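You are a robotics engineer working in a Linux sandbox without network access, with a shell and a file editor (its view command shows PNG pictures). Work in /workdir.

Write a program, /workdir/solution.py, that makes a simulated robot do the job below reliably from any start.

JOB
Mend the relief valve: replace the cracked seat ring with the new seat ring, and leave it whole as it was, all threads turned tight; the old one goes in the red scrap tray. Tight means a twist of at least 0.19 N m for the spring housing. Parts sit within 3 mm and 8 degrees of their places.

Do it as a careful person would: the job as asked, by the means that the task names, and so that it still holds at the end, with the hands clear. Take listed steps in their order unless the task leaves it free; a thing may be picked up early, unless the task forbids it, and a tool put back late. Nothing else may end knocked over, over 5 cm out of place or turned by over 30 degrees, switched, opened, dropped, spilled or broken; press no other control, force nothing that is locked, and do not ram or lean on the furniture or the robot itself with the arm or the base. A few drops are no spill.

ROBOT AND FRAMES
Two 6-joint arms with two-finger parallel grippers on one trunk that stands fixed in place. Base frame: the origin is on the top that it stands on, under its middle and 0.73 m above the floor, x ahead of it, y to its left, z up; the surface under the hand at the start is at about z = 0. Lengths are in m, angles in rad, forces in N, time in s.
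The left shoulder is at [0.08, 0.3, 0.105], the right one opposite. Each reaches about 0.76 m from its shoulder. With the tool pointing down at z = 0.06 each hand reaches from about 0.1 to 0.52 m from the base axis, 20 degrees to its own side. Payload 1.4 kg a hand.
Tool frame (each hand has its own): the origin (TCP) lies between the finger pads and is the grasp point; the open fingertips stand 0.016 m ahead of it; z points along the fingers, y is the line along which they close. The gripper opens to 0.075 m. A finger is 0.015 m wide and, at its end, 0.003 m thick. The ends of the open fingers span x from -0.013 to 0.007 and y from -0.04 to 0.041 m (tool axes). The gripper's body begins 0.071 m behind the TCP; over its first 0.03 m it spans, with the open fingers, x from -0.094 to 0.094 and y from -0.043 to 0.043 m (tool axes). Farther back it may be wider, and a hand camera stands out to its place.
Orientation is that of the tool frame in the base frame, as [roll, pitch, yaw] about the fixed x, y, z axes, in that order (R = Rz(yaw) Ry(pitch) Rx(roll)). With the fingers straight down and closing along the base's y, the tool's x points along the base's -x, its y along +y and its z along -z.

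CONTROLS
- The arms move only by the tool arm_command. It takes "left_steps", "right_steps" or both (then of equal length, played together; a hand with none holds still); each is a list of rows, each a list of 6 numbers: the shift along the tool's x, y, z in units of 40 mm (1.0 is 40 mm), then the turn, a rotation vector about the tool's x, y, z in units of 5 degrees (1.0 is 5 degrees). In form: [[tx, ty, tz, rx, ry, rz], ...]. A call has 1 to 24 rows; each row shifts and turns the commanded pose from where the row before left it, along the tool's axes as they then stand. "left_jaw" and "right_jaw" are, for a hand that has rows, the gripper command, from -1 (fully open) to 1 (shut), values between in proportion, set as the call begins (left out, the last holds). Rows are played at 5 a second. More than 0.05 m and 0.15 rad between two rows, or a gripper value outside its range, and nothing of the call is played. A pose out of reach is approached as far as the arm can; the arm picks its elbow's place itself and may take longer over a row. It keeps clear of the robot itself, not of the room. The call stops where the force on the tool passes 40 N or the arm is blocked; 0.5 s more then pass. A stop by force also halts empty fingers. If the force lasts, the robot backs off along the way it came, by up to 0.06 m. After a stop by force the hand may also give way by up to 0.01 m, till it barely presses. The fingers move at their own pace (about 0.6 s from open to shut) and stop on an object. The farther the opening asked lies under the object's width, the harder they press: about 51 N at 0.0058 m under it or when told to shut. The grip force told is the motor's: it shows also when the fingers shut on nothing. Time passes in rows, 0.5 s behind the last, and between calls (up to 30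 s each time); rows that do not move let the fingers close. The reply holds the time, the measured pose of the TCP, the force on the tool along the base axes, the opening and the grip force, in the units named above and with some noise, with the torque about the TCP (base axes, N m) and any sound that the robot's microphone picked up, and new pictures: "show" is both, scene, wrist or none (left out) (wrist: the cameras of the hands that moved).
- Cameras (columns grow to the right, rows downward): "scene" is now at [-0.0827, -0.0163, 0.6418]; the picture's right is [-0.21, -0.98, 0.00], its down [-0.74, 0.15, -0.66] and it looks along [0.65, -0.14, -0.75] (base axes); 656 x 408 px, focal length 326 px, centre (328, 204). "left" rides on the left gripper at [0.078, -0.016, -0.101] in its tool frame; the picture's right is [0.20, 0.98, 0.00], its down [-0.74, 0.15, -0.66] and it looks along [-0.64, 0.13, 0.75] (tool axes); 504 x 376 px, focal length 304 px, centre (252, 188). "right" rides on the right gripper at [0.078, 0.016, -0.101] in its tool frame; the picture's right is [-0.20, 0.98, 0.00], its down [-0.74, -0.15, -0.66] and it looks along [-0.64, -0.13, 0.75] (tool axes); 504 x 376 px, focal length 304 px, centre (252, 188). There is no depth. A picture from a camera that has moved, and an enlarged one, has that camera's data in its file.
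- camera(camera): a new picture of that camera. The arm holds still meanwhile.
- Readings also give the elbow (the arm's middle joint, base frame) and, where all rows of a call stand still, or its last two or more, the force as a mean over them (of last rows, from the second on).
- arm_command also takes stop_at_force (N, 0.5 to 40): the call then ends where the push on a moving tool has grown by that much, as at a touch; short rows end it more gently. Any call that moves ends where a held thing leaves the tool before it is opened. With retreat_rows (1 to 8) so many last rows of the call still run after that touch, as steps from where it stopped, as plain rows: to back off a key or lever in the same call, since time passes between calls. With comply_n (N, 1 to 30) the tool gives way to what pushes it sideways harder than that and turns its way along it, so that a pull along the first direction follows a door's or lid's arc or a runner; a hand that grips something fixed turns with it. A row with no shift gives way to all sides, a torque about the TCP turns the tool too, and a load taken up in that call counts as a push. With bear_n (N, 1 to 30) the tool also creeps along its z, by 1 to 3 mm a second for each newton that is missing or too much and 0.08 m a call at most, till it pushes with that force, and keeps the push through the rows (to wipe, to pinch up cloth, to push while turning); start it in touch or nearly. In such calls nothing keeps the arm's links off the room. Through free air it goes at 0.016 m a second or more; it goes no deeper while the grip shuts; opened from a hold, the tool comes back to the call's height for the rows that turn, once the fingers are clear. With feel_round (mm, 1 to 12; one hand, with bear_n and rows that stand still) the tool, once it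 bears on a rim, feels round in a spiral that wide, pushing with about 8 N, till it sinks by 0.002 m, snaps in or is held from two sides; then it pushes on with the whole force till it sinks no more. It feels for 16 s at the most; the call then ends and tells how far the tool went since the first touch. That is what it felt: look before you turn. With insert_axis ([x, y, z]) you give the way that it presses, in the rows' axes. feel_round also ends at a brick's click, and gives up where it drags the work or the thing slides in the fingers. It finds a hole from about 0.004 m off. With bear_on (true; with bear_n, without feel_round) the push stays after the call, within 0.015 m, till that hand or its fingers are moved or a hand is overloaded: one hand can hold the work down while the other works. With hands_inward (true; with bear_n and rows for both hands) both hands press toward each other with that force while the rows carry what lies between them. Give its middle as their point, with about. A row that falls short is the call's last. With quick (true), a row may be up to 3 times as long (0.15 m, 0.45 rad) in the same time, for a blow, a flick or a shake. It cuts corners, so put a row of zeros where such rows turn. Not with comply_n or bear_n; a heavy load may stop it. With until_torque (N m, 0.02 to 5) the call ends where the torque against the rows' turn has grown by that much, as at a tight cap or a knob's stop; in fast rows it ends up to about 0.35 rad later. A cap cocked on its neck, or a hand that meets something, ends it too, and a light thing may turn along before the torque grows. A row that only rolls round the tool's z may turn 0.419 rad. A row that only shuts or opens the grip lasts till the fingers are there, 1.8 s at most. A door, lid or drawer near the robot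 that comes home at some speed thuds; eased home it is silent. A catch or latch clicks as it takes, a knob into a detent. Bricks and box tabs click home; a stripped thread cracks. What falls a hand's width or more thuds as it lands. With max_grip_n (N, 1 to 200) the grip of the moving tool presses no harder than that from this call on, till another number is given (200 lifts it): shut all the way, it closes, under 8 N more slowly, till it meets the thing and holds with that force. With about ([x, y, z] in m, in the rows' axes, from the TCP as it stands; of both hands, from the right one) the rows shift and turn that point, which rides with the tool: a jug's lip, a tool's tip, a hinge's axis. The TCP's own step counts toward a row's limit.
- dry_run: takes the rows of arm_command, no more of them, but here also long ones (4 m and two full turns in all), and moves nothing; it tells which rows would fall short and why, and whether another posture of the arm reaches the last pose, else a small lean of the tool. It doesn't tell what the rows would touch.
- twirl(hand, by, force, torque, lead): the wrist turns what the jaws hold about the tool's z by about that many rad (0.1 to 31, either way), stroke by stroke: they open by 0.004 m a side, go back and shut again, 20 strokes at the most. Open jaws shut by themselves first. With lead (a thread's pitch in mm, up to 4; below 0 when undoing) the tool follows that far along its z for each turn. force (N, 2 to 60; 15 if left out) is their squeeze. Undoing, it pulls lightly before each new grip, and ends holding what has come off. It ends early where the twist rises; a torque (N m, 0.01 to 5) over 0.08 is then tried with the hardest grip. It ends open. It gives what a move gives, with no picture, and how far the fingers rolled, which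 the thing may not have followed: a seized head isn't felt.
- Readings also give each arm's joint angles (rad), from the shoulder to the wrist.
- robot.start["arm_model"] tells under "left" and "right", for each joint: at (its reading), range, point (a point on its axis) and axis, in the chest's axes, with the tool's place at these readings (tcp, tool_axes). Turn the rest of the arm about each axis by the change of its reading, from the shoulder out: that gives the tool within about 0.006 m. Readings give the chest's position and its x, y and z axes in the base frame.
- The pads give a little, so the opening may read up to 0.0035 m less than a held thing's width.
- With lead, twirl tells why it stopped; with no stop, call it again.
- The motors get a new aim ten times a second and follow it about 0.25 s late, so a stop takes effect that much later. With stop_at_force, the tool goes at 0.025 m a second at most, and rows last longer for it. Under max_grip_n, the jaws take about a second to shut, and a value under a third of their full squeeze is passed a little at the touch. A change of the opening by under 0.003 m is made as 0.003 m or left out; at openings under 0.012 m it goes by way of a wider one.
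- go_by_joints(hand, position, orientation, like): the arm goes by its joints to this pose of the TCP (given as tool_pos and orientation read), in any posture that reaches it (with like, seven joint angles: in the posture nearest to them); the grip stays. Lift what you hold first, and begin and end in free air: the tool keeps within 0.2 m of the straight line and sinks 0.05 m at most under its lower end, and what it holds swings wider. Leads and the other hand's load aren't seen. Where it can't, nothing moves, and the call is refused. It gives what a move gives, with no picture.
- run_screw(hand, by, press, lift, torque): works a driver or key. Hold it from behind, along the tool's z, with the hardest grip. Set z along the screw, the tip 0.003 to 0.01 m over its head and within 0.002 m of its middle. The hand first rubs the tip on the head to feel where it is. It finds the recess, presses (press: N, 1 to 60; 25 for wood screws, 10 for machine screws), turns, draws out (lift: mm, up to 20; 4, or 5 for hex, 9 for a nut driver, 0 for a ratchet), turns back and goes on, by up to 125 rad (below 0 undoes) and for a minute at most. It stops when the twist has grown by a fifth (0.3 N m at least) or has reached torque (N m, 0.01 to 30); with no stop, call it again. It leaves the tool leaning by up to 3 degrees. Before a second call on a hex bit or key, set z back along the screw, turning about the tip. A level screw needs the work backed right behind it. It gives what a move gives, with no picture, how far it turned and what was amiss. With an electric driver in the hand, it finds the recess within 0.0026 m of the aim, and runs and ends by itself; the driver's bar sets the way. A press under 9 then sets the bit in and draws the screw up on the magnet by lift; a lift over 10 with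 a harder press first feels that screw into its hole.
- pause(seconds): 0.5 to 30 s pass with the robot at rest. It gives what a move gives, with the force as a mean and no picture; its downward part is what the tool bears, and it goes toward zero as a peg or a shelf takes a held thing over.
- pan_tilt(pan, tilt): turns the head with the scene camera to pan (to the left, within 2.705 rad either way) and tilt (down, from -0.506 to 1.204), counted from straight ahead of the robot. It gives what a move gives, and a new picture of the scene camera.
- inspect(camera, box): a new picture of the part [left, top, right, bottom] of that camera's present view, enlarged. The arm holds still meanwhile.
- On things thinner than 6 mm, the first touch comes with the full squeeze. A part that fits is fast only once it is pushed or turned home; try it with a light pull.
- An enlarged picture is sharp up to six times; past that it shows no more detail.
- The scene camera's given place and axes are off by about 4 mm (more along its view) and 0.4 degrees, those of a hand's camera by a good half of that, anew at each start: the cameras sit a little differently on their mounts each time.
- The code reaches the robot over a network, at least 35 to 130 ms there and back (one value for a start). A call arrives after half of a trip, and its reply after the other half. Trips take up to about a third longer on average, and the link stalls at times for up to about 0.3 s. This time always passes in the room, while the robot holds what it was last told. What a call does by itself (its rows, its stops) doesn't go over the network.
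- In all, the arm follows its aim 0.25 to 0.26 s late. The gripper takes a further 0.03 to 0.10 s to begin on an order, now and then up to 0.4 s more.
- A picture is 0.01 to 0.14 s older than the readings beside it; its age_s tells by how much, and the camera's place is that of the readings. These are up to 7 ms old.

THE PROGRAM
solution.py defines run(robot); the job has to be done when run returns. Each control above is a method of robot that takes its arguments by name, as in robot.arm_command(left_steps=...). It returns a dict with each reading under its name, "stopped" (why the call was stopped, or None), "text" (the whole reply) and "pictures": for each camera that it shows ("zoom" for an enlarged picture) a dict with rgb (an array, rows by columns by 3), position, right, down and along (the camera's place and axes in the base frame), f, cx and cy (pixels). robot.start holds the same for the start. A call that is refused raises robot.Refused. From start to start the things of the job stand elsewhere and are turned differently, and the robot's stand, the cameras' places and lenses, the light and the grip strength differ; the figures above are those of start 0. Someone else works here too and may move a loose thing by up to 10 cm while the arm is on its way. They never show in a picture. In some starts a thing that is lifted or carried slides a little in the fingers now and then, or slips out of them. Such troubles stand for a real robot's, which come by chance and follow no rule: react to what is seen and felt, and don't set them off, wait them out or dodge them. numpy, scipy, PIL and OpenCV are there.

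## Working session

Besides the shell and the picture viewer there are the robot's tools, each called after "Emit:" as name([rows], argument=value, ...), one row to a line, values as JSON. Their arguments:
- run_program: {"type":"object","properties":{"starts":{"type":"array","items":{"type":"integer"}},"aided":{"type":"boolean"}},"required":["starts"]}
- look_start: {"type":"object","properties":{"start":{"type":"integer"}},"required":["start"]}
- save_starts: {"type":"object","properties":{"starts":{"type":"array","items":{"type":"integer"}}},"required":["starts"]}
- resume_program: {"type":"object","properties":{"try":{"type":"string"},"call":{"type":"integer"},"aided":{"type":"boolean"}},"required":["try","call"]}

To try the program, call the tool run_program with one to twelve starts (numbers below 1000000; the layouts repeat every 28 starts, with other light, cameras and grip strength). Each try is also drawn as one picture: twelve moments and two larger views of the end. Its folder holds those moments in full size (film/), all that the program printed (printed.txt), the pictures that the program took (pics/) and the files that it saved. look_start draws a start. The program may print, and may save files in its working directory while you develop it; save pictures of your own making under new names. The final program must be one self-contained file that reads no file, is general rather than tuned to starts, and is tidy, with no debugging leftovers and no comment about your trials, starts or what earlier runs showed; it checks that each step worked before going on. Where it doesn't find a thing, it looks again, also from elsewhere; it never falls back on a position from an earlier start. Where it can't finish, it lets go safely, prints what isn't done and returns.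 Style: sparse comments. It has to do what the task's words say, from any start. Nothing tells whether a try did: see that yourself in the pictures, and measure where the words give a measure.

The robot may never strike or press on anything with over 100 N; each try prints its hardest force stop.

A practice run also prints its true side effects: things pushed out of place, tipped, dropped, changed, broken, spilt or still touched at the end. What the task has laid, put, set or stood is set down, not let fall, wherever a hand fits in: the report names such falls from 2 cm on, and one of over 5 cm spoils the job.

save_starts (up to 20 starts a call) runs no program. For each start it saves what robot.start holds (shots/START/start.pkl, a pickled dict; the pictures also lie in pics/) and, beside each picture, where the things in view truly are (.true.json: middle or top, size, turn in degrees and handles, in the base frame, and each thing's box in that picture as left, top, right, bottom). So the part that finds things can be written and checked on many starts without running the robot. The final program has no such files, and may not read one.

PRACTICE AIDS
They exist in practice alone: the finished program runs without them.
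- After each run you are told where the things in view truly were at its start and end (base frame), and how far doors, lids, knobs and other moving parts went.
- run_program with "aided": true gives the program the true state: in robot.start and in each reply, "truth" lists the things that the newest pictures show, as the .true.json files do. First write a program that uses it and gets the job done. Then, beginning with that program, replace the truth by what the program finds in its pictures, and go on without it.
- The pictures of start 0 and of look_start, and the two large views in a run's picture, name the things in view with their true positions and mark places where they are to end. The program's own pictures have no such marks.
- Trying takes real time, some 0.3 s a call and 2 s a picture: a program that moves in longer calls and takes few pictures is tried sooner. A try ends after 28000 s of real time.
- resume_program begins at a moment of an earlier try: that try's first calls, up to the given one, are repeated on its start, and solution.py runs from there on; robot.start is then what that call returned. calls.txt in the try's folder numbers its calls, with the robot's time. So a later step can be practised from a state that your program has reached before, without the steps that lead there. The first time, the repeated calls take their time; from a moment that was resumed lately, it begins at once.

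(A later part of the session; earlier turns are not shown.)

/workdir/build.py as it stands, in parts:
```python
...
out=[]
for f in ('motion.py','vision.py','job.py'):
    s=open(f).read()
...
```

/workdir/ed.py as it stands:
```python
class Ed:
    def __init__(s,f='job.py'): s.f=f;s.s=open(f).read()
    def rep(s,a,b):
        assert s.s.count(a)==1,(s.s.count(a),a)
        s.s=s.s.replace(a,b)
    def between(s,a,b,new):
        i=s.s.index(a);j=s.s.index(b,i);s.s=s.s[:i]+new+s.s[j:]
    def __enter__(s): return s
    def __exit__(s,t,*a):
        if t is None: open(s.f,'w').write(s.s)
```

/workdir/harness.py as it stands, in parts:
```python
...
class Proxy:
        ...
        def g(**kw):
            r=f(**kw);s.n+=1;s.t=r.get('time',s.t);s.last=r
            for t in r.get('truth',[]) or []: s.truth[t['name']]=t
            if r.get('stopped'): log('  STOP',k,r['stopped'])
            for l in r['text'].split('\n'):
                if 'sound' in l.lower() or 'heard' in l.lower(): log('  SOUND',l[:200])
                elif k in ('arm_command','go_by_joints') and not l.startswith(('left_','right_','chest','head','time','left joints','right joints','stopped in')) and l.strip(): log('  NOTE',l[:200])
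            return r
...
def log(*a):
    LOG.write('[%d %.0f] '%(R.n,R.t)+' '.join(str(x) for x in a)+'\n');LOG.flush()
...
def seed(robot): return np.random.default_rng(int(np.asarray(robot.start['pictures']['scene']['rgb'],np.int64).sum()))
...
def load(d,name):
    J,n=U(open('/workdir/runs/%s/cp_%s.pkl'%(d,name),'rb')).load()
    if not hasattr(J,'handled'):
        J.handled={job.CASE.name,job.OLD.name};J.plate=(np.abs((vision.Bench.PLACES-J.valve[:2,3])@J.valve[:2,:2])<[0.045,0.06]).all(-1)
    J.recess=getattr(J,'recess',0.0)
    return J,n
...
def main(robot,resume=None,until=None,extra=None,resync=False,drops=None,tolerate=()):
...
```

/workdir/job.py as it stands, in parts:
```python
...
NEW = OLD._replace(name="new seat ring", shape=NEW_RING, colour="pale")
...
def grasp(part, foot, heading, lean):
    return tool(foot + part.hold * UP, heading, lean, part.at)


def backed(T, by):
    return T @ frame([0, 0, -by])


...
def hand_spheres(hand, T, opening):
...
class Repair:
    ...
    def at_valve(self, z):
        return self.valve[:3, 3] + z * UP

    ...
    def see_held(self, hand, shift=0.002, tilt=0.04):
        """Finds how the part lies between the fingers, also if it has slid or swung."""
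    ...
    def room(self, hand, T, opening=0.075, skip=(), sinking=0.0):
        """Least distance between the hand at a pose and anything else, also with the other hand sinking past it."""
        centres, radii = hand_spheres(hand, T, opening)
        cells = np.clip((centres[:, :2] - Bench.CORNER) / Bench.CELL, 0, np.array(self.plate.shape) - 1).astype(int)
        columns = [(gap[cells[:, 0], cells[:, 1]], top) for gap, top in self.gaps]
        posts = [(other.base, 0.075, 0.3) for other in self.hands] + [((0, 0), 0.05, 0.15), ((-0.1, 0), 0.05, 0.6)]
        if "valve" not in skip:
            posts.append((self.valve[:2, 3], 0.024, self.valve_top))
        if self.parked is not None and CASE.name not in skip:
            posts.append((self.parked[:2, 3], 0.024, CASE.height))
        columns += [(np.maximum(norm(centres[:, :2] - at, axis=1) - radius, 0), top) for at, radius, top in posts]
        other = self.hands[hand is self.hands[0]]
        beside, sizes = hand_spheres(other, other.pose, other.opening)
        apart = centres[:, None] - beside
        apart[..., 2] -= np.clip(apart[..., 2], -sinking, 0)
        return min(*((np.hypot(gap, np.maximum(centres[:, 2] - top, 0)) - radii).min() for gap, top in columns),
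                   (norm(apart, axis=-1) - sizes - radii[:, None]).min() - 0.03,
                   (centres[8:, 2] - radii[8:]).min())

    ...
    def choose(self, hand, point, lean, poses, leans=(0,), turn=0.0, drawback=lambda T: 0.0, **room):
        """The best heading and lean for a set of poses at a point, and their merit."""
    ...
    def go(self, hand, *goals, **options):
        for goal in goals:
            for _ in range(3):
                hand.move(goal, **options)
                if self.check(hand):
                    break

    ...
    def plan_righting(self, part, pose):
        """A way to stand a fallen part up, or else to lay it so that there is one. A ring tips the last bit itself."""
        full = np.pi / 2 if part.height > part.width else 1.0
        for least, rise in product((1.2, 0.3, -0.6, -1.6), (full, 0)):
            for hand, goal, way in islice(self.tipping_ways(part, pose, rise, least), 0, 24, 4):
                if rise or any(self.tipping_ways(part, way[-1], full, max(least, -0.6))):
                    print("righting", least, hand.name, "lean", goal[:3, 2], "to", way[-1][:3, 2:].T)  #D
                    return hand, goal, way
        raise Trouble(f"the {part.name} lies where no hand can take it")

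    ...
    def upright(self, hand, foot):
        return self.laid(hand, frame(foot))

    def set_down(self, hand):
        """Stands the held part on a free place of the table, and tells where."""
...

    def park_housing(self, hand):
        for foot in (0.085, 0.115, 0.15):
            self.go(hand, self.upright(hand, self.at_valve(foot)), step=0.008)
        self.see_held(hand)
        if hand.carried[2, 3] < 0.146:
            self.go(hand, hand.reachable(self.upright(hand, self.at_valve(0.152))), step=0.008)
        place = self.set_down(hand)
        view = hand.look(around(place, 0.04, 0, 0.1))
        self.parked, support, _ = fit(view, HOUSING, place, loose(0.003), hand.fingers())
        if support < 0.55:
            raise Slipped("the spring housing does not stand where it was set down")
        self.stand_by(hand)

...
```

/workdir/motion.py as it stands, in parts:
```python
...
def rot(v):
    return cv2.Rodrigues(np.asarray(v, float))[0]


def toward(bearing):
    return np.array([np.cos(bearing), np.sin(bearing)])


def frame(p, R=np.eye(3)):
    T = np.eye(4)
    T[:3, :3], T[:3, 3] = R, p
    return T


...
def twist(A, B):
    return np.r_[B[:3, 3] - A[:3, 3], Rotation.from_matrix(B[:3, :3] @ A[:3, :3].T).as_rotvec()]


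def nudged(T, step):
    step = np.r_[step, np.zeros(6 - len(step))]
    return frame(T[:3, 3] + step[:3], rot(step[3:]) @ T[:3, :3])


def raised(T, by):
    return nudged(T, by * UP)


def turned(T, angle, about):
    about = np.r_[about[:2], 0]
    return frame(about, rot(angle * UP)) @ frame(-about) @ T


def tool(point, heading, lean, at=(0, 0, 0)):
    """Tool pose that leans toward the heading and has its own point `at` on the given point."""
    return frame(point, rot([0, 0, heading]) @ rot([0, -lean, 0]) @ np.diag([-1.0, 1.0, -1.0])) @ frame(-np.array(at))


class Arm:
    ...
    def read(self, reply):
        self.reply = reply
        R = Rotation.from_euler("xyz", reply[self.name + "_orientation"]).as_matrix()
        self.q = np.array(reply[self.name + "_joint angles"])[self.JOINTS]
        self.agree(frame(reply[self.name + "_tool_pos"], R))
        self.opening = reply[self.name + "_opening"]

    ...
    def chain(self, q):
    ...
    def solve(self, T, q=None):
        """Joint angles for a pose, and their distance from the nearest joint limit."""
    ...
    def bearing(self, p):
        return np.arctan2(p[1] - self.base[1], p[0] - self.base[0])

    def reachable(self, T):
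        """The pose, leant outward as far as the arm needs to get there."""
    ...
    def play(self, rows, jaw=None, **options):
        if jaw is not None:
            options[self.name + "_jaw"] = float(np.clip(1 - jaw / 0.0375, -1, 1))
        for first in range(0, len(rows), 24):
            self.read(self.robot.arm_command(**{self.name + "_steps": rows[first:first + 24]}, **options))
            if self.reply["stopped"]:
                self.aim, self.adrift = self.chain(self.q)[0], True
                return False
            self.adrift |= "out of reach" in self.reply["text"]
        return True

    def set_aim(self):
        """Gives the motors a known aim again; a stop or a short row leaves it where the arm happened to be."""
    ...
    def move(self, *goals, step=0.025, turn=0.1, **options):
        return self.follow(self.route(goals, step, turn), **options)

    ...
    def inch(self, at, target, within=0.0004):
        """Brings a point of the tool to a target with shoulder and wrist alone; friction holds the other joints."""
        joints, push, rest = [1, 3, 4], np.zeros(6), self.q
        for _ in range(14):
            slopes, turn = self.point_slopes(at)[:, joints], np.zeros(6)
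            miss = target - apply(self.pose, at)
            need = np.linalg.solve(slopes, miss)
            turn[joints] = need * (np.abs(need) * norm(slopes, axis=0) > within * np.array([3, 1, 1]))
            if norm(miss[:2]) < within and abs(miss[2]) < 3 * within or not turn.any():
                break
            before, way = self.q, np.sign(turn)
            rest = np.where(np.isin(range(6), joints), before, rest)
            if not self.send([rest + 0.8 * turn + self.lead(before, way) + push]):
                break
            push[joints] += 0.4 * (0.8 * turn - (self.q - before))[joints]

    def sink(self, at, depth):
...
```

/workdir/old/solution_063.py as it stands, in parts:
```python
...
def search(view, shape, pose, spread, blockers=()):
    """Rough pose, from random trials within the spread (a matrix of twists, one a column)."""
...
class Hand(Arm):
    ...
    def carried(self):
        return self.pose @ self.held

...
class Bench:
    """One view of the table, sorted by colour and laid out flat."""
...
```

View /workdir/runs/071_start3504/film.png

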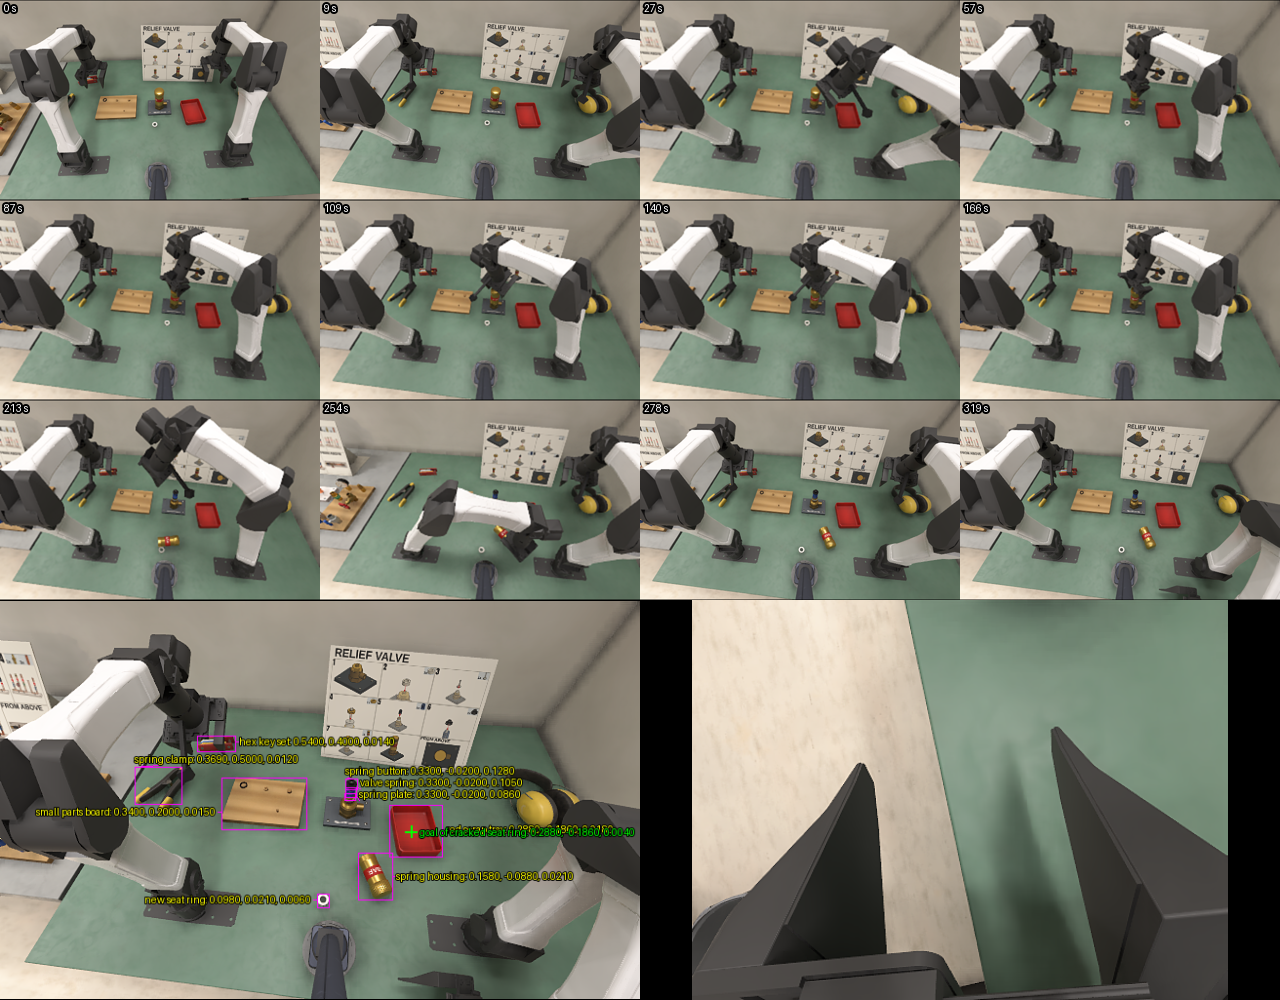

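```bash
cd /workdir && ls runs/065_start3024/pics | grep -v json | awk -F_ '$1>=86' | tr '\n' ' '; python - <<'EOF'
import cv2,glob,json,numpy as np
fs=[f for f in sorted(glob.glob('runs/065_start3024/pics/*scene*.png')) if int(f.split('/')[-1][:3])>=88][:9]
tiles=[]
for f in fs:
    im=cv2.imread(f);j=json.load(open(f[:-4]+'.json'))
    d=np.array([0.3,-0.02,0.05])-j['position'];z=d@j['along'];u=int(j['cx']+j['f']*(d@j['right'])/z);v=int(j['cy']+j['f']*(d@j['down'])/z)
    im=cv2.copyMakeBorder(im,100,100,100,100,0)[v+100-70:v+100+70,u+100-70:u+100+70]
    im=cv2.resize(im,(420,420),interpolation=cv2.INTER_CUBIC);cv2.putText(im,f.split('/')[-1],(5,20),0,0.6,(255,255,255),2);tiles.append(im)
while len(tiles)%3: tiles.append(tiles[0]*0)
cv2.imwrite('tmp/z.png',np.vstack([np.hstack(tiles[i:i+3]) for i in range(0,len(tiles),3)]))
EOF
```

```text
106_zoom.png 108_zoom.png 112_zoom.png 122_zoom.png 124_scene.png 125_zoom.png 126_zoom.png 127_zoom.png 128_zoom.png 129_zoom.png 131_scene.png 135_zoom.png 137_zoom.png 140_zoom.png 143_zoom.png 145_zoom.png 147_zoom.png 149_zoom.png 151_zoom.png 153_zoom.png 155_zoom.png 158_zoom.png 160_zoom.png 162_zoom.png 164_zoom.png 166_zoom.png 168_zoom.png 177_scene.png 178_zoom.png 180_scene.png 183_zoom.png 185_zoom.png 187_zoom.png 191_zoom.png 194_zoom.png 198_zoom.png 202_zoom.png 209_zoom.png 212_scene.png 215_zoom.png 218_scene.png 219_zoom.png 221_right.png 222_zoom.png 224_right.png 226_right.png 228_scene.png 229_scene.png 230_zoom.png 231_scene.png 232_scene.png 233_zoom.png 234_zoom.png 241_scene.png 242_zoom.png 
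```

View /workdir/tmp/z.png

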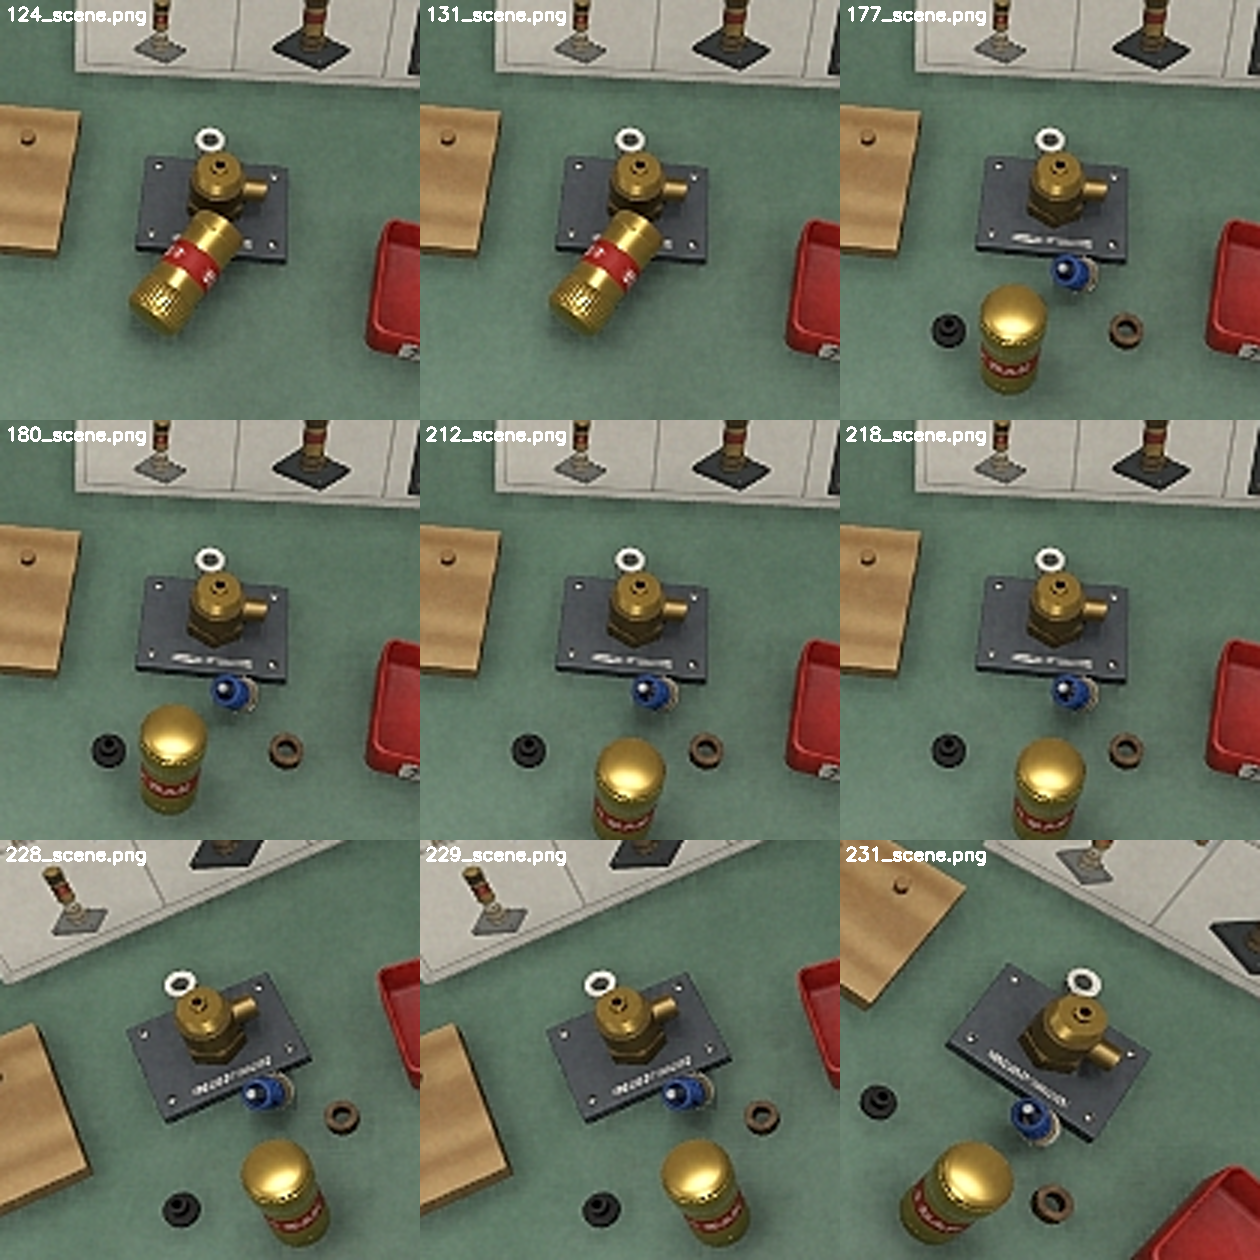

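```bash
cd /workdir && cat > solution.py <<'EOF'
import sys; sys.path.insert(0,'/workdir')
import harness,re
from job import *
np.set_printoptions(precision=0,suppress=True,linewidth=170)
def run(robot):
    J,_=harness.load('071_start3504','prepare');h=J.hands[1];h.robot=robot;h.read(robot.start);T=h.chain(h.q)[0]
    def dry(G):
        s=twist(T,G);s=(s.reshape(2,3)@T[:3,:3]).ravel()/h.ROW_UNITS
        t=robot.dry_run(right_steps=[s.tolist()])['text'];return t.replace('\n',' / ')[:170]
    for nm,v in (('+x',[.04,0,0]),('-x',[-.04,0,0]),('+y',[0,.04,0]),('-y',[0,-.04,0]),('-z',[0,0,-.04]),('+x-z',[.03,0,-.04]),('+y-z',[0,.03,-.04]),('-y-z',[0,-.03,-.04]),('-x-z',[-.03,0,-.04])):
        print(nm,dry(nudged(T,v)))
    for a in (-0.6,0.6): print('roll',a,dry(raised(T@frame([0,0,0],rot([0,0,a])),-0.03)))
    for a in (-0.3,0.3): print('yaw',a,dry(raised(turned(T,a,h.base),-0.03)))
EOF
```

```text
(no output)
```

Emit:
resume_program(try="071_start3504", call=154)

```text
start 3504: the program ran to its end; ended at 293 s after 13 calls; force stops 0; side effects: none; picture: runs/072_start3504/film.png
truly, at the start (base frame, m): new seat ring middle [0.229, 0.007, 0.006], turned -173.0 degrees; spring housing middle [0.33, -0.02, 0.097], turned -90.0 degrees; scrap top [0.288, -0.186, 0.004], turned 7.0 degrees; small parts board middle [0.34, 0.2, 0.015], turned -90.0 degrees; red scrap tray middle [0.288, -0.186, 0.018], turned 7.0 degrees; hex key set middle [0.54, 0.4, 0.014], turned -80.0 degrees; spring clamp middle [0.369, 0.5, 0.012], turned -20.0 degrees; ear defenders middle [0.42, -0.51, 0.041], turned -78.0 degrees; relief valve leaflet middle [0.612, -0.145, 0.133], turned -94.0 degrees; air silencer middle [0.35, 0.705, 0.044], turned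 -90.0 degrees; wheel valve middle [0.261, 0.713, 0.045], turned -98.0 degrees
truly, at the end (base frame, m): new seat ring middle [0.098, 0.021, 0.006], turned -148.0 degrees; spring plate middle [0.33, -0.02, 0.086], turned -90.0 degrees; valve spring middle [0.33, -0.02, 0.105], turned -90.0 degrees; spring button middle [0.33, -0.02, 0.128], turned -90.0 degrees; spring housing middle [0.158, -0.088, 0.021], turned 118.0 degrees; scrap top [0.288, -0.186, 0.004], turned 7.0 degrees; small parts board middle [0.34, 0.2, 0.015], turned -90.0 degrees; red scrap tray middle [0.288, -0.186, 0.018], turned 7.0 degrees; spring clamp middle [0.369, 0.5, 0.012], turned -20.0 degrees; hex key set middle [0.54, 0.4, 0.014], turned -80.0 degrees
+x every row is in reach
-x every row is in reach
+y every row is in reach
-y every row is in reach
-z right hand would fall short: row 1 (row 1: the arm would meet the robot's body; short by 0.028 m and 0.0 rad; no clear posture reaches the last pose from here; it does wi
+x-z right hand would fall short: row 1 (row 1: the arm would meet the robot's body; short by 0.041 m and 0.0 rad; no clear posture reaches the last pose from here; it does wi
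+y-z every row is in reach
-y-z right hand would fall short: row 1 (row 1: the arm would meet the robot's body; short by 0.04 m and 0.0 rad; no clear posture reaches the last pose from here)
-x-z every row is in reach
roll -0.6 right hand would fall short: row 1 (row 1: the arm would meet the robot's body; short by 0.019 m and 0.367 rad; no clear posture reaches the last pose from here; it does 
roll 0.6 every row is in reach
yaw -0.3 right hand would fall short: row 1 (row 1: the arm would meet the robot's body; short by 0.05 m and 0.244 rad; no clear posture reaches the last pose from here; it does w
yaw 0.3 every row is in reach
```

```bash
cd /workdir && cp old/solution_063.py solution.py && python - <<'EOF'
from ed import Ed
with Ed('job.py') as e:
    e.rep('''        for foot in (0.085, 0.115, 0.15):
            self.go(hand, self.upright(hand, self.at_valve(foot)), step=0.008)
        self.see_held(hand)
        if hand.carried[2, 3] < 0.146:
            self.go(hand, hand.reachable(self.upright(hand, self.at_valve(0.152))), step=0.008)
        place = self.set_down(hand)
''','''        if norm(hand.carried[:2, 3] - self.valve[:2, 3]) < 0.02:
            self.draw_off(hand)
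        place = self.set_down(hand)
''')
    e.rep('''    def park_housing(self, hand):
''','''    def draw_off(self, hand):
        """Raises the housing along the valve's axis till it is clear of the poppet's tip."""
        for foot in (0.085, 0.115, 0.15):
            if foot > hand.carried[2, 3]:
                self.go(hand, self.upright(hand, self.at_valve(foot)), step=0.008)
        self.see_held(hand)
        if hand.carried[2, 3] < 0.146:
            self.go(hand, hand.reachable(self.upright(hand, self.at_valve(0.152))), step=0.008)

    def park_housing(self, hand):
''')
    e.rep('''        posts = [(other.base, 0.075, 0.3) for other in self.hands] + [((0, 0), 0.05, 0.15), ((-0.1, 0), 0.05, 0.6)]
''','''        posts = [((0, 0), 0.05, 0.15), ((-0.1, 0), 0.05, 0.6)]
        for base in (other.base for other in self.hands):
            posts += [(base, 0.075, 0.3), (base + [0, 0.07], 0.055, 0.075), (base - [0, 0.07], 0.055, 0.075)]
''')
    e.rep('''        for least, rise in product((1.2, 0.3, -0.6, -1.6), (full, 0)):
''','''        for least, rise in ((1.2, full), (0.3, full), (1.2, 0), (0.3, 0), *product((-0.6, -1.6), (full, 0))):
''')
with Ed('motion.py') as e:
    e.rep('''            if self.reply["stopped"]:
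                self.aim, self.adrift = self.chain(self.q)[0], True
                return False
            self.adrift |= "out of reach" in self.reply["text"]
''','''            if self.reply["stopped"] or "out of reach" in self.reply["text"]:
                self.aim, self.adrift = self.chain(self.q)[0], True
                return False
''')
    e.rep('''            push[joints] += 0.4 * (0.8 * turn - (self.q - before))[joints]
''','''            push[joints] = np.clip(push + 0.4 * (0.8 * turn - (self.q - before)), -0.04, 0.04)[joints]
''')
EOF
grep -n "def check" -A12 job.py | head -5
cat > t_plan3.py <<'EOF'
import harness,job,numpy as np,sys,importlib.util
from job import *
spec=importlib.util.spec_from_file_location('oldjob','old/v063/job.py');oj=importlib.util.module_from_spec(spec);spec.loader.exec_module(oj)
job.print=oj.print=lambda *a:None
d=sys.argv[1];J,_=harness.load(d,'scrap_old_ring');J.fitted=[];hand=J.main;g=np.random.default_rng(0);out=[];n=0
while n<40:
    c=np.r_[J.valve[:2,3]+g.uniform(0.075,0.24)*toward(g.uniform(0,6.28)),0]
    cell=((c[:2]-Bench.CORNER)/Bench.CELL).astype(int)
    if J.gaps[0][0][cell[0],cell[1]]<0.025 or c[0]>0.48 or min(norm(c[:2]-h.base) for h in J.hands)<0.15: continue
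    n+=1;r=[]
    def poses(heading,lean):
        T=grasp(NEW,c,heading,lean);return [T,backed(T,0.028),backed(T,0.07),raised(T,0.058)]
    for cls in (oj.Repair,Repair):
        J.__class__=cls;hd,ln,m=J.choose(hand,c,NEW.lean,poses,(0,0.15,-0.15,0.3,0.42),opening=NEW.opening);r.append((hd-hand.bearing(c),ln,m))
    if r[1][2]<2 or abs(r[0][0]-r[1][0])>0.3: out.append('%s old %+.1f %.2f m%.1f new %+.1f %.2f m%.1f'%(c[:2].round(2),*r[0],*r[1]))
print(d,hand.name,'parked',J.parked[:2,3].round(2));print('\n'.join(out))
EOF
(python t_plan3.py 070_start3026 > tmp/a1 & python t_plan3.py 070_start27 > tmp/a2 & python t_plan3.py 070_start314 > tmp/a3 & wait); cat tmp/a1 tmp/a2 tmp/a3
```

```text
278:    def check(self, hand):
279-        """Looks into a stop or a change of the grip; tells whether the last move ran to its end."""
280-        stopped = hand.reply["stopped"]
281-        if stopped and not (hand.part and "left the tool" in stopped):
282-            raise Trouble(f"the {hand.name} arm was stopped: {stopped}")
070_start3026 right parked [0.16 0.06]
[ 0.12 -0.07] old -0.4 0.30 m3.0 new +1.2 0.30 m3.0
[ 0.22 -0.16] old -0.6 0.30 m3.0 new +0.8 0.30 m3.0
[ 0.22 -0.17] old -0.6 0.30 m3.0 new +0.8 0.30 m3.0
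[ 0.45 -0.12] old +0.0 0.45 m1.4 new +0.0 0.45 m-0.2
[0.19 0.16] old -0.8 0.30 m3.0 new +1.0 0.30 m1.8
[0.24 0.13] old -1.2 0.30 m2.0 new -1.2 0.45 m1.4
[ 0.44 -0.11] old +0.4 0.30 m2.0 new +1.0 0.30 m1.0
[0.44 0.02] old +0.4 0.30 m2.0 new +0.8 0.30 m1.3
[ 0.43 -0.06] old -1.4 0.30 m2.2 new +0.8 0.30 m1.8
[0.44 0.07] old +0.6 0.45 m1.8 new +0.8 0.45 m1.3
[ 0.47 -0.06] old +0.0 0.72 m1.2 new +0.0 0.60 m-1.4
[0.11 0.04] old +0.2 0.72 m-0.6 new +0.2 0.72 m-0.6
[ 0.43 -0.03] old -1.2 0.30 m2.3 new +0.2 0.30 m0.4
[ 0.47 -0.08] old -0.2 0.60 m1.0 new -0.4 0.45 m-1.6
[ 0.13 -0.03] old +0.0 0.30 m3.0 new +0.6 0.45 m3.0
[ 0.12 -0.11] old -0.6 0.30 m3.0 new +1.6 0.30 m3.0
[0.31 0.08] old +0.4 0.30 m0.8 new +0.4 0.15 m0.2
[ 0.17 -0.07] old +0.0 0.30 m3.0 new +0.6 0.30 m3.0
[ 0.14 -0.09] old -0.4 0.30 m3.0 new +0.8 0.30 m3.0
[0.17 0.15] old -0.4 0.15 m2.4 new -0.8 0.30 m1.8
[ 0.19 -0.11] old -0.4 0.30 m3.0 new +0.6 0.30 m3.0
[0.46 0.15] old +0.4 0.72 m-0.3 new +0.4 0.72 m-0.3
[ 0.45 -0.09] old -0.2 0.45 m2.0 new -0.4 0.45 m-0.1
[ 0.46 -0.02] old +0.2 0.72 m1.1 new +0.2 0.60 m-0.7
[ 0.45 -0.09] old -0.2 0.45 m2.0 new -0.4 0.45 m-0.1
[ 0.18 -0.1 ] old -0.2 0.30 m3.0 new +0.6 0.30 m3.0
[0.47 0.07] old -0.6 0.60 m0.8 new +0.4 0.60 m-1.4
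[ 0.12 -0.12] old -0.8 0.30 m3.0 new +1.0 0.15 m2.0
[ 0.13 -0.14] old -1.0 0.30 m3.0 new +1.6 0.45 m0.9
[ 0.2  -0.12] old -0.4 0.30 m3.0 new +0.8 0.30 m3.0
070_start27 left parked [0.38 0.04]
[0.12 0.12] old +0.8 0.30 m3.0 new -1.6 0.45 m2.5
[0.22 0.23] old +1.0 0.30 m3.0 new -1.0 0.30 m2.9
[0.22 0.02] old +0.8 0.45 m1.8 new +0.6 0.60 m1.8
[0.32 0.08] old -0.6 0.30 m1.5 new -0.2 0.30 m0.3
[0.24 0.32] old +0.8 0.72 m0.9 new +0.8 0.60 m0.3
[0.25 0.1 ] old -1.2 0.15 m2.8 new +1.6 0.15 m2.8
[0.44 0.21] old -0.2 0.45 m1.0 new -1.2 0.45 m-0.9
[0.44 0.14] old +0.8 0.60 m1.0 new -1.0 0.72 m-0.6
[0.44 0.26] old -0.2 0.45 m1.3 new +0.0 0.45 m-0.2
[0.32 0.03] old +0.2 0.45 m1.3 new +0.2 0.45 m1.3
[0.32 0.08] old -0.6 0.30 m1.3 new -0.2 0.30 m0.0
[0.43 0.16] old +0.6 0.45 m1.1 new -1.0 0.60 m-0.2
[0.22 0.15] old +0.4 0.30 m3.0 new +1.2 0.30 m3.0
[0.14 0.16] old +1.2 0.15 m3.0 new -1.6 0.45 m0.1
[0.12 0.09] old +0.4 0.30 m3.0 new -1.0 0.30 m3.0
[0.31 0.27] old -1.4 0.15 m1.8 new -1.4 0.15 m1.8
[0.17 0.12] old +0.6 0.30 m3.0 new -0.8 0.30 m3.0
[0.14 0.1 ] old +0.4 0.30 m3.0 new -1.0 0.30 m3.0
[0.23 0.24] old +1.0 0.30 m3.0 new -1.0 0.30 m2.7
[0.2  0.08] old +0.0 0.30 m3.0 new -0.4 0.30 m3.0
[0.47 0.35] old +0.0 0.45 m1.1 new +0.8 0.60 m0.1
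[0.29 0.09] old -1.0 0.15 m2.3 new +1.6 0.30 m1.5
[0.19 0.1 ] old +0.2 0.30 m3.0 new -0.6 0.30 m3.0
[0.23 0.16] old +0.4 0.30 m3.0 new +1.2 0.30 m3.0
[0.12 0.07] old +0.4 0.30 m3.0 new -1.2 0.30 m3.0
[0.33 0.02] old +1.6 0.30 m1.1 new +1.6 0.30 m0.7
[0.26 0.24] old -0.6 0.15 m2.1 new -0.8 0.30 m1.9
[0.32 0.09] old -0.8 0.15 m1.1 new -1.0 0.15 m0.2
[0.44 0.15] old +0.8 0.60 m0.8 new -0.8 0.60 m-0.8
070_start314 left parked [0.37 0.04]
[0.11 0.12] old +0.8 0.30 m3.0 new -1.0 0.15 m1.9
[0.3  0.08] old -0.6 0.30 m1.6 new -0.2 0.30 m0.5
[0.23 0.32] old -0.8 0.45 m0.3 new -0.8 0.30 m-0.2
[0.43 0.21] old +1.0 0.15 m3.0 new +1.4 0.30 m1.8
[0.42 0.13] old -0.6 0.15 m2.5 new -1.0 0.30 m2.1
[0.43 0.26] old -0.6 0.30 m3.0 new -1.4 0.15 m3.0
[0.46 0.13] old +0.6 0.60 m0.6 new -0.8 0.72 m-0.6
[0.31 0.08] old -0.6 0.30 m1.3 new -0.2 0.30 m0.0
[0.42 0.16] old -0.6 0.15 m2.4 new -0.8 0.30 m1.9
[ 0.42 -0.03] old -1.0 0.15 m1.0 new -1.0 0.15 m-0.1
[0.21 0.14] old +0.6 0.30 m3.0 new +1.2 0.30 m3.0
[0.46 0.11] old -0.6 0.45 m0.1 new -0.8 0.72 m-0.4
[0.12 0.16] old +1.2 0.15 m2.6 new +1.0 0.15 m-0.8
[0.11 0.08] old +0.4 0.30 m3.0 new -1.0 0.45 m3.0
[0.3  0.27] old -1.4 0.15 m1.8 new -1.4 0.15 m1.8
[0.16 0.12] old +0.6 0.30 m3.0 new -0.8 0.15 m3.0
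[0.13 0.1 ] old +0.6 0.30 m3.0 new -1.0 0.30 m3.0
[0.29 0.06] old -0.2 0.30 m2.5 new +1.4 0.60 m2.7
[0.45 0.17] old -0.6 0.45 m1.9 new -0.8 0.60 m-0.2
[ 0.41 -0.03] old -1.2 0.15 m0.6 new +0.4 0.30 m-0.4
[0.27 0.09] old -1.0 0.15 m2.3 new +1.6 0.45 m2.1
[0.17 0.09] old +0.4 0.30 m3.0 new -0.6 0.30 m3.0
[0.46 0.26] old +0.0 0.45 m2.4 new +1.4 0.30 m0.8
[0.11 0.07] old -0.6 0.30 m3.0 new -1.0 0.45 m3.0
[0.19 0.07] old +0.0 0.30 m3.0 new -0.4 0.30 m3.0
[0.31 0.09] old -0.8 0.15 m0.9 new -1.0 0.15 m0.2
[0.48 0.33] old +0.2 0.30 m2.6 new +0.4 0.30 m1.4
```

```bash
cd /workdir && cat > solution.py <<'EOF'
import sys; sys.path.insert(0,'/workdir')
import pickle
from job import *
def run(robot):
    J=Repair(robot);h=J.hands[1];g=np.random.default_rng(0);out=[]
    h.move(tool((0.26,-0.12,0.2),0.75,0.4));h.set_aim();T0=h.aim
    def row(A,B): return ((twist(A,B).reshape(2,3)@A[:3,:3]).ravel()/h.ROW_UNITS).tolist()
    while len(out)<330:
        b=g.uniform(0.1,1.9);p=np.r_[h.base+g.uniform(0.13,0.27)*toward(b),g.choice([0.02,0.02,0.05,0.08])]
        if norm(p[:2])<0.1: continue
        T=tool(p,b+g.uniform(-1.7,1.7),g.choice([0.15,0.3,0.45,0.6,0.72,-0.5,-0.68]));A=raised(T,0.16-p[2])
        if min(h.solve(T)[1],h.solve(A)[1])<0.05: continue
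        out.append((T,robot.dry_run(right_steps=[row(T0,A),row(A,T)])['text']))
    h.robot=None;pickle.dump((h,out),open('probe.pkl','wb'))
EOF
```

```text
(no output)
```

Emit:
run_program(starts=[0])

```text
start 0: the program ran to its end; ended at 19 s after 332 calls; force stops 0; side effects: none; picture: runs/073_start0/film.png
truly, at the start (base frame, m): spring housing middle [0.33, -0.02, 0.097], turned -90.0 degrees; scrap top [0.259, -0.209, 0.004], turned -99.0 degrees; small parts board middle [0.34, 0.2, 0.015], turned -90.0 degrees; red scrap tray middle [0.259, -0.209, 0.018], turned -99.0 degrees; hex key set middle [0.54, 0.4, 0.014], turned -80.0 degrees; spring clamp middle [0.369, 0.5, 0.012], turned -20.0 degrees; ear defenders middle [0.42, -0.51, 0.041], turned -78.0 degrees; relief valve leaflet middle [0.572, -0.092, 0.133], turned -87.0 degrees
truly, at the end (base frame, m): new seat ring middle [0.396, -0.013, 0.006], turned -110.0 degrees; spring housing middle [0.33, -0.02, 0.097], turned -90.0 degrees; scrap top [0.259, -0.209, 0.004], turned -99.0 degrees; small parts board middle [0.34, 0.2, 0.015], turned -90.0 degrees; hex key set middle [0.54, 0.4, 0.014], turned -80.0 degrees; red scrap tray middle [0.259, -0.209, 0.018], turned -99.0 degrees; spring clamp middle [0.369, 0.5, 0.012], turned -20.0 degrees; relief valve leaflet middle [0.572, -0.092, 0.133], turned -87.0 degrees; ear defenders middle [0.42, -0.51, 0.041], turned -78.0 degrees
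```

```bash
cd /workdir && cp old/solution_063.py solution.py && cat > t_probe.py <<'EOF'
import pickle,re,collections,numpy as np
from job import *
h,out=pickle.load(open('runs/073_start0/probe.pkl','rb'))
print(collections.Counter(re.sub(r'[\d.]+','#',t.split(';')[0]) for _,t in out).most_common(8))
data=[]
for T,t in out:
    if 'every row' in t: data.append((T,0))
    elif 'row 1' not in t and "robot's body" in t: data.append((T,float(re.search(r'short by ([\d.]+) m',t).group(1))+1e-4))
print(len(data),sum(s>0 for _,s in data))
def clear(T,posts):
    c,r=hand_spheres(h,T,0.075)
    return min((np.hypot(np.maximum(norm(c[:,:2]-at,axis=1)-R,0),np.maximum(c[:,2]-top,0))-r).min() for at,R,top in posts)
def report(name,posts):
    v=np.array([clear(T,posts) for T,_ in data])*1e3;bad=np.array([s>0 for _,s in data])
    print(name.ljust(34),'blocked: max %.0f p90 %.0f med %.0f | free: min %.0f p10 %.0f'%(v[bad].max(),np.percentile(v[bad],90),np.median(v[bad]),v[~bad].min(),np.percentile(v[~bad],10)),'| free below worst blocked: %d of %d'%((v[~bad]<v[bad].max()).sum(),(~bad).sum()))
b=h.base;foot=[((0,0),0.05,0.15)]
report('old',foot+[(b,0.075,0.3)])
for R0 in (0.05,0.06,0.075):
  for off,R,top in ((0.07,0.055,0.075),(0.07,0.04,0.06),(0.07,0.04,0.04),(0.07,0.04,0.02),(0.05,0.05,0.05),(0.06,0.045,0.075)):
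    report(str((R0,off,R,top)),foot+[(b,R0,0.3),(b+[0,off],R,top),(b-[0,off],R,top)])
EOF
python t_probe.py
```

```text
[('every row is in reach', 259), ("right hand would fall short: row # (row #: the arm would meet the robot's body", 71)]
330 71
old                                blocked: max 20 p90 -7 med -25 | free: min -45 p10 -16 | free below worst blocked: 125 of 259
(0.05, 0.07, 0.055, 0.075)         blocked: max -0 p90 -7 med -25 | free: min -26 p10 -17 | free below worst blocked: 80 of 259
(0.05, 0.07, 0.04, 0.06)           blocked: max 1 p90 -4 med -20 | free: min -26 p10 -8 | free below worst blocked: 50 of 259
(0.05, 0.07, 0.04, 0.04)           blocked: max 14 p90 -1 med -16 | free: min -26 p10 -6 | free below worst blocked: 72 of 259
(0.05, 0.07, 0.04, 0.02)           blocked: max 21 p90 8 med -10 | free: min -26 p10 -5 | free below worst blocked: 81 of 259
(0.05, 0.05, 0.05, 0.05)           blocked: max 6 p90 0 med -18 | free: min -26 p10 -6 | free below worst blocked: 56 of 259
(0.05, 0.06, 0.045, 0.075)         blocked: max 0 p90 -6 med -24 | free: min -26 p10 -13 | free below worst blocked: 62 of 259
(0.06, 0.07, 0.055, 0.075)         blocked: max -6 p90 -13 med -25 | free: min -36 p10 -20 | free below worst blocked: 54 of 259
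(0.06, 0.07, 0.04, 0.06)           blocked: max -1 p90 -7 med -24 | free: min -36 p10 -12 | free below worst blocked: 56 of 259
(0.06, 0.07, 0.04, 0.04)           blocked: max 6 p90 -3 med -21 | free: min -36 p10 -10 | free below worst blocked: 63 of 259
(0.06, 0.07, 0.04, 0.02)           blocked: max 21 p90 3 med -19 | free: min -36 p10 -9 | free below worst blocked: 96 of 259
(0.06, 0.05, 0.05, 0.05)           blocked: max 4 p90 -3 med -24 | free: min -36 p10 -10 | free below worst blocked: 60 of 259
(0.06, 0.06, 0.045, 0.075)         blocked: max -0 p90 -9 med -25 | free: min -36 p10 -16 | free below worst blocked: 65 of 259
(0.075, 0.07, 0.055, 0.075)        blocked: max -6 p90 -20 med -25 | free: min -45 p10 -25 | free below worst blocked: 70 of 259
(0.075, 0.07, 0.04, 0.06)          blocked: max -3 p90 -12 med -25 | free: min -45 p10 -19 | free below worst blocked: 65 of 259
(0.075, 0.07, 0.04, 0.04)          blocked: max 6 p90 -9 med -25 | free: min -45 p10 -17 | free below worst blocked: 88 of 259
(0.075, 0.07, 0.04, 0.02)          blocked: max 20 p90 -7 med -25 | free: min -45 p10 -16 | free below worst blocked: 126 of 259
(0.075, 0.05, 0.05, 0.05)          blocked: max 4 p90 -11 med -25 | free: min -45 p10 -16 | free below worst blocked: 76 of 259
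(0.075, 0.06, 0.045, 0.075)        blocked: max -0 p90 -13 med -25 | free: min -45 p10 -20 | free below worst blocked: 79 of 259
```

```bash
cd /workdir && python - <<'EOF'
from ed import Ed
with Ed('job.py') as e:
    e.rep('''[(base, 0.075, 0.3), (base + [0, 0.07], 0.055, 0.075), (base - [0, 0.07], 0.055, 0.075)]''','''[(base, 0.06, 0.3), (base + [0, 0.07], 0.04, 0.06), (base - [0, 0.07], 0.04, 0.06)]''')
EOF
cat > solution.py <<'EOF'
import sys; sys.path.insert(0,'/workdir')
import harness
def run(robot):
    g=harness.seed(robot);a=g.uniform(0.08,0.13)
    harness.main(robot,drops=[['remove_housing','spring housing',lambda d,z:d>a]])
EOF
cat > ev.sh <<'EOF'
for d in runs/$1_start*; do echo "-- $d"; grep "NOTE\|SOUND\|STOP\|DROP\|righting\|Trouble:\|slipped\|Error\| end\|does not\|lies beside" $d/log.txt | grep -v "torque grew\|raise " | sed 's/; the commanded.*//' | cut -c1-170 | awk '{k=$3$4$5$6} k!=p{print} {p=k}'; done
EOF
```

```text
(no output)
```

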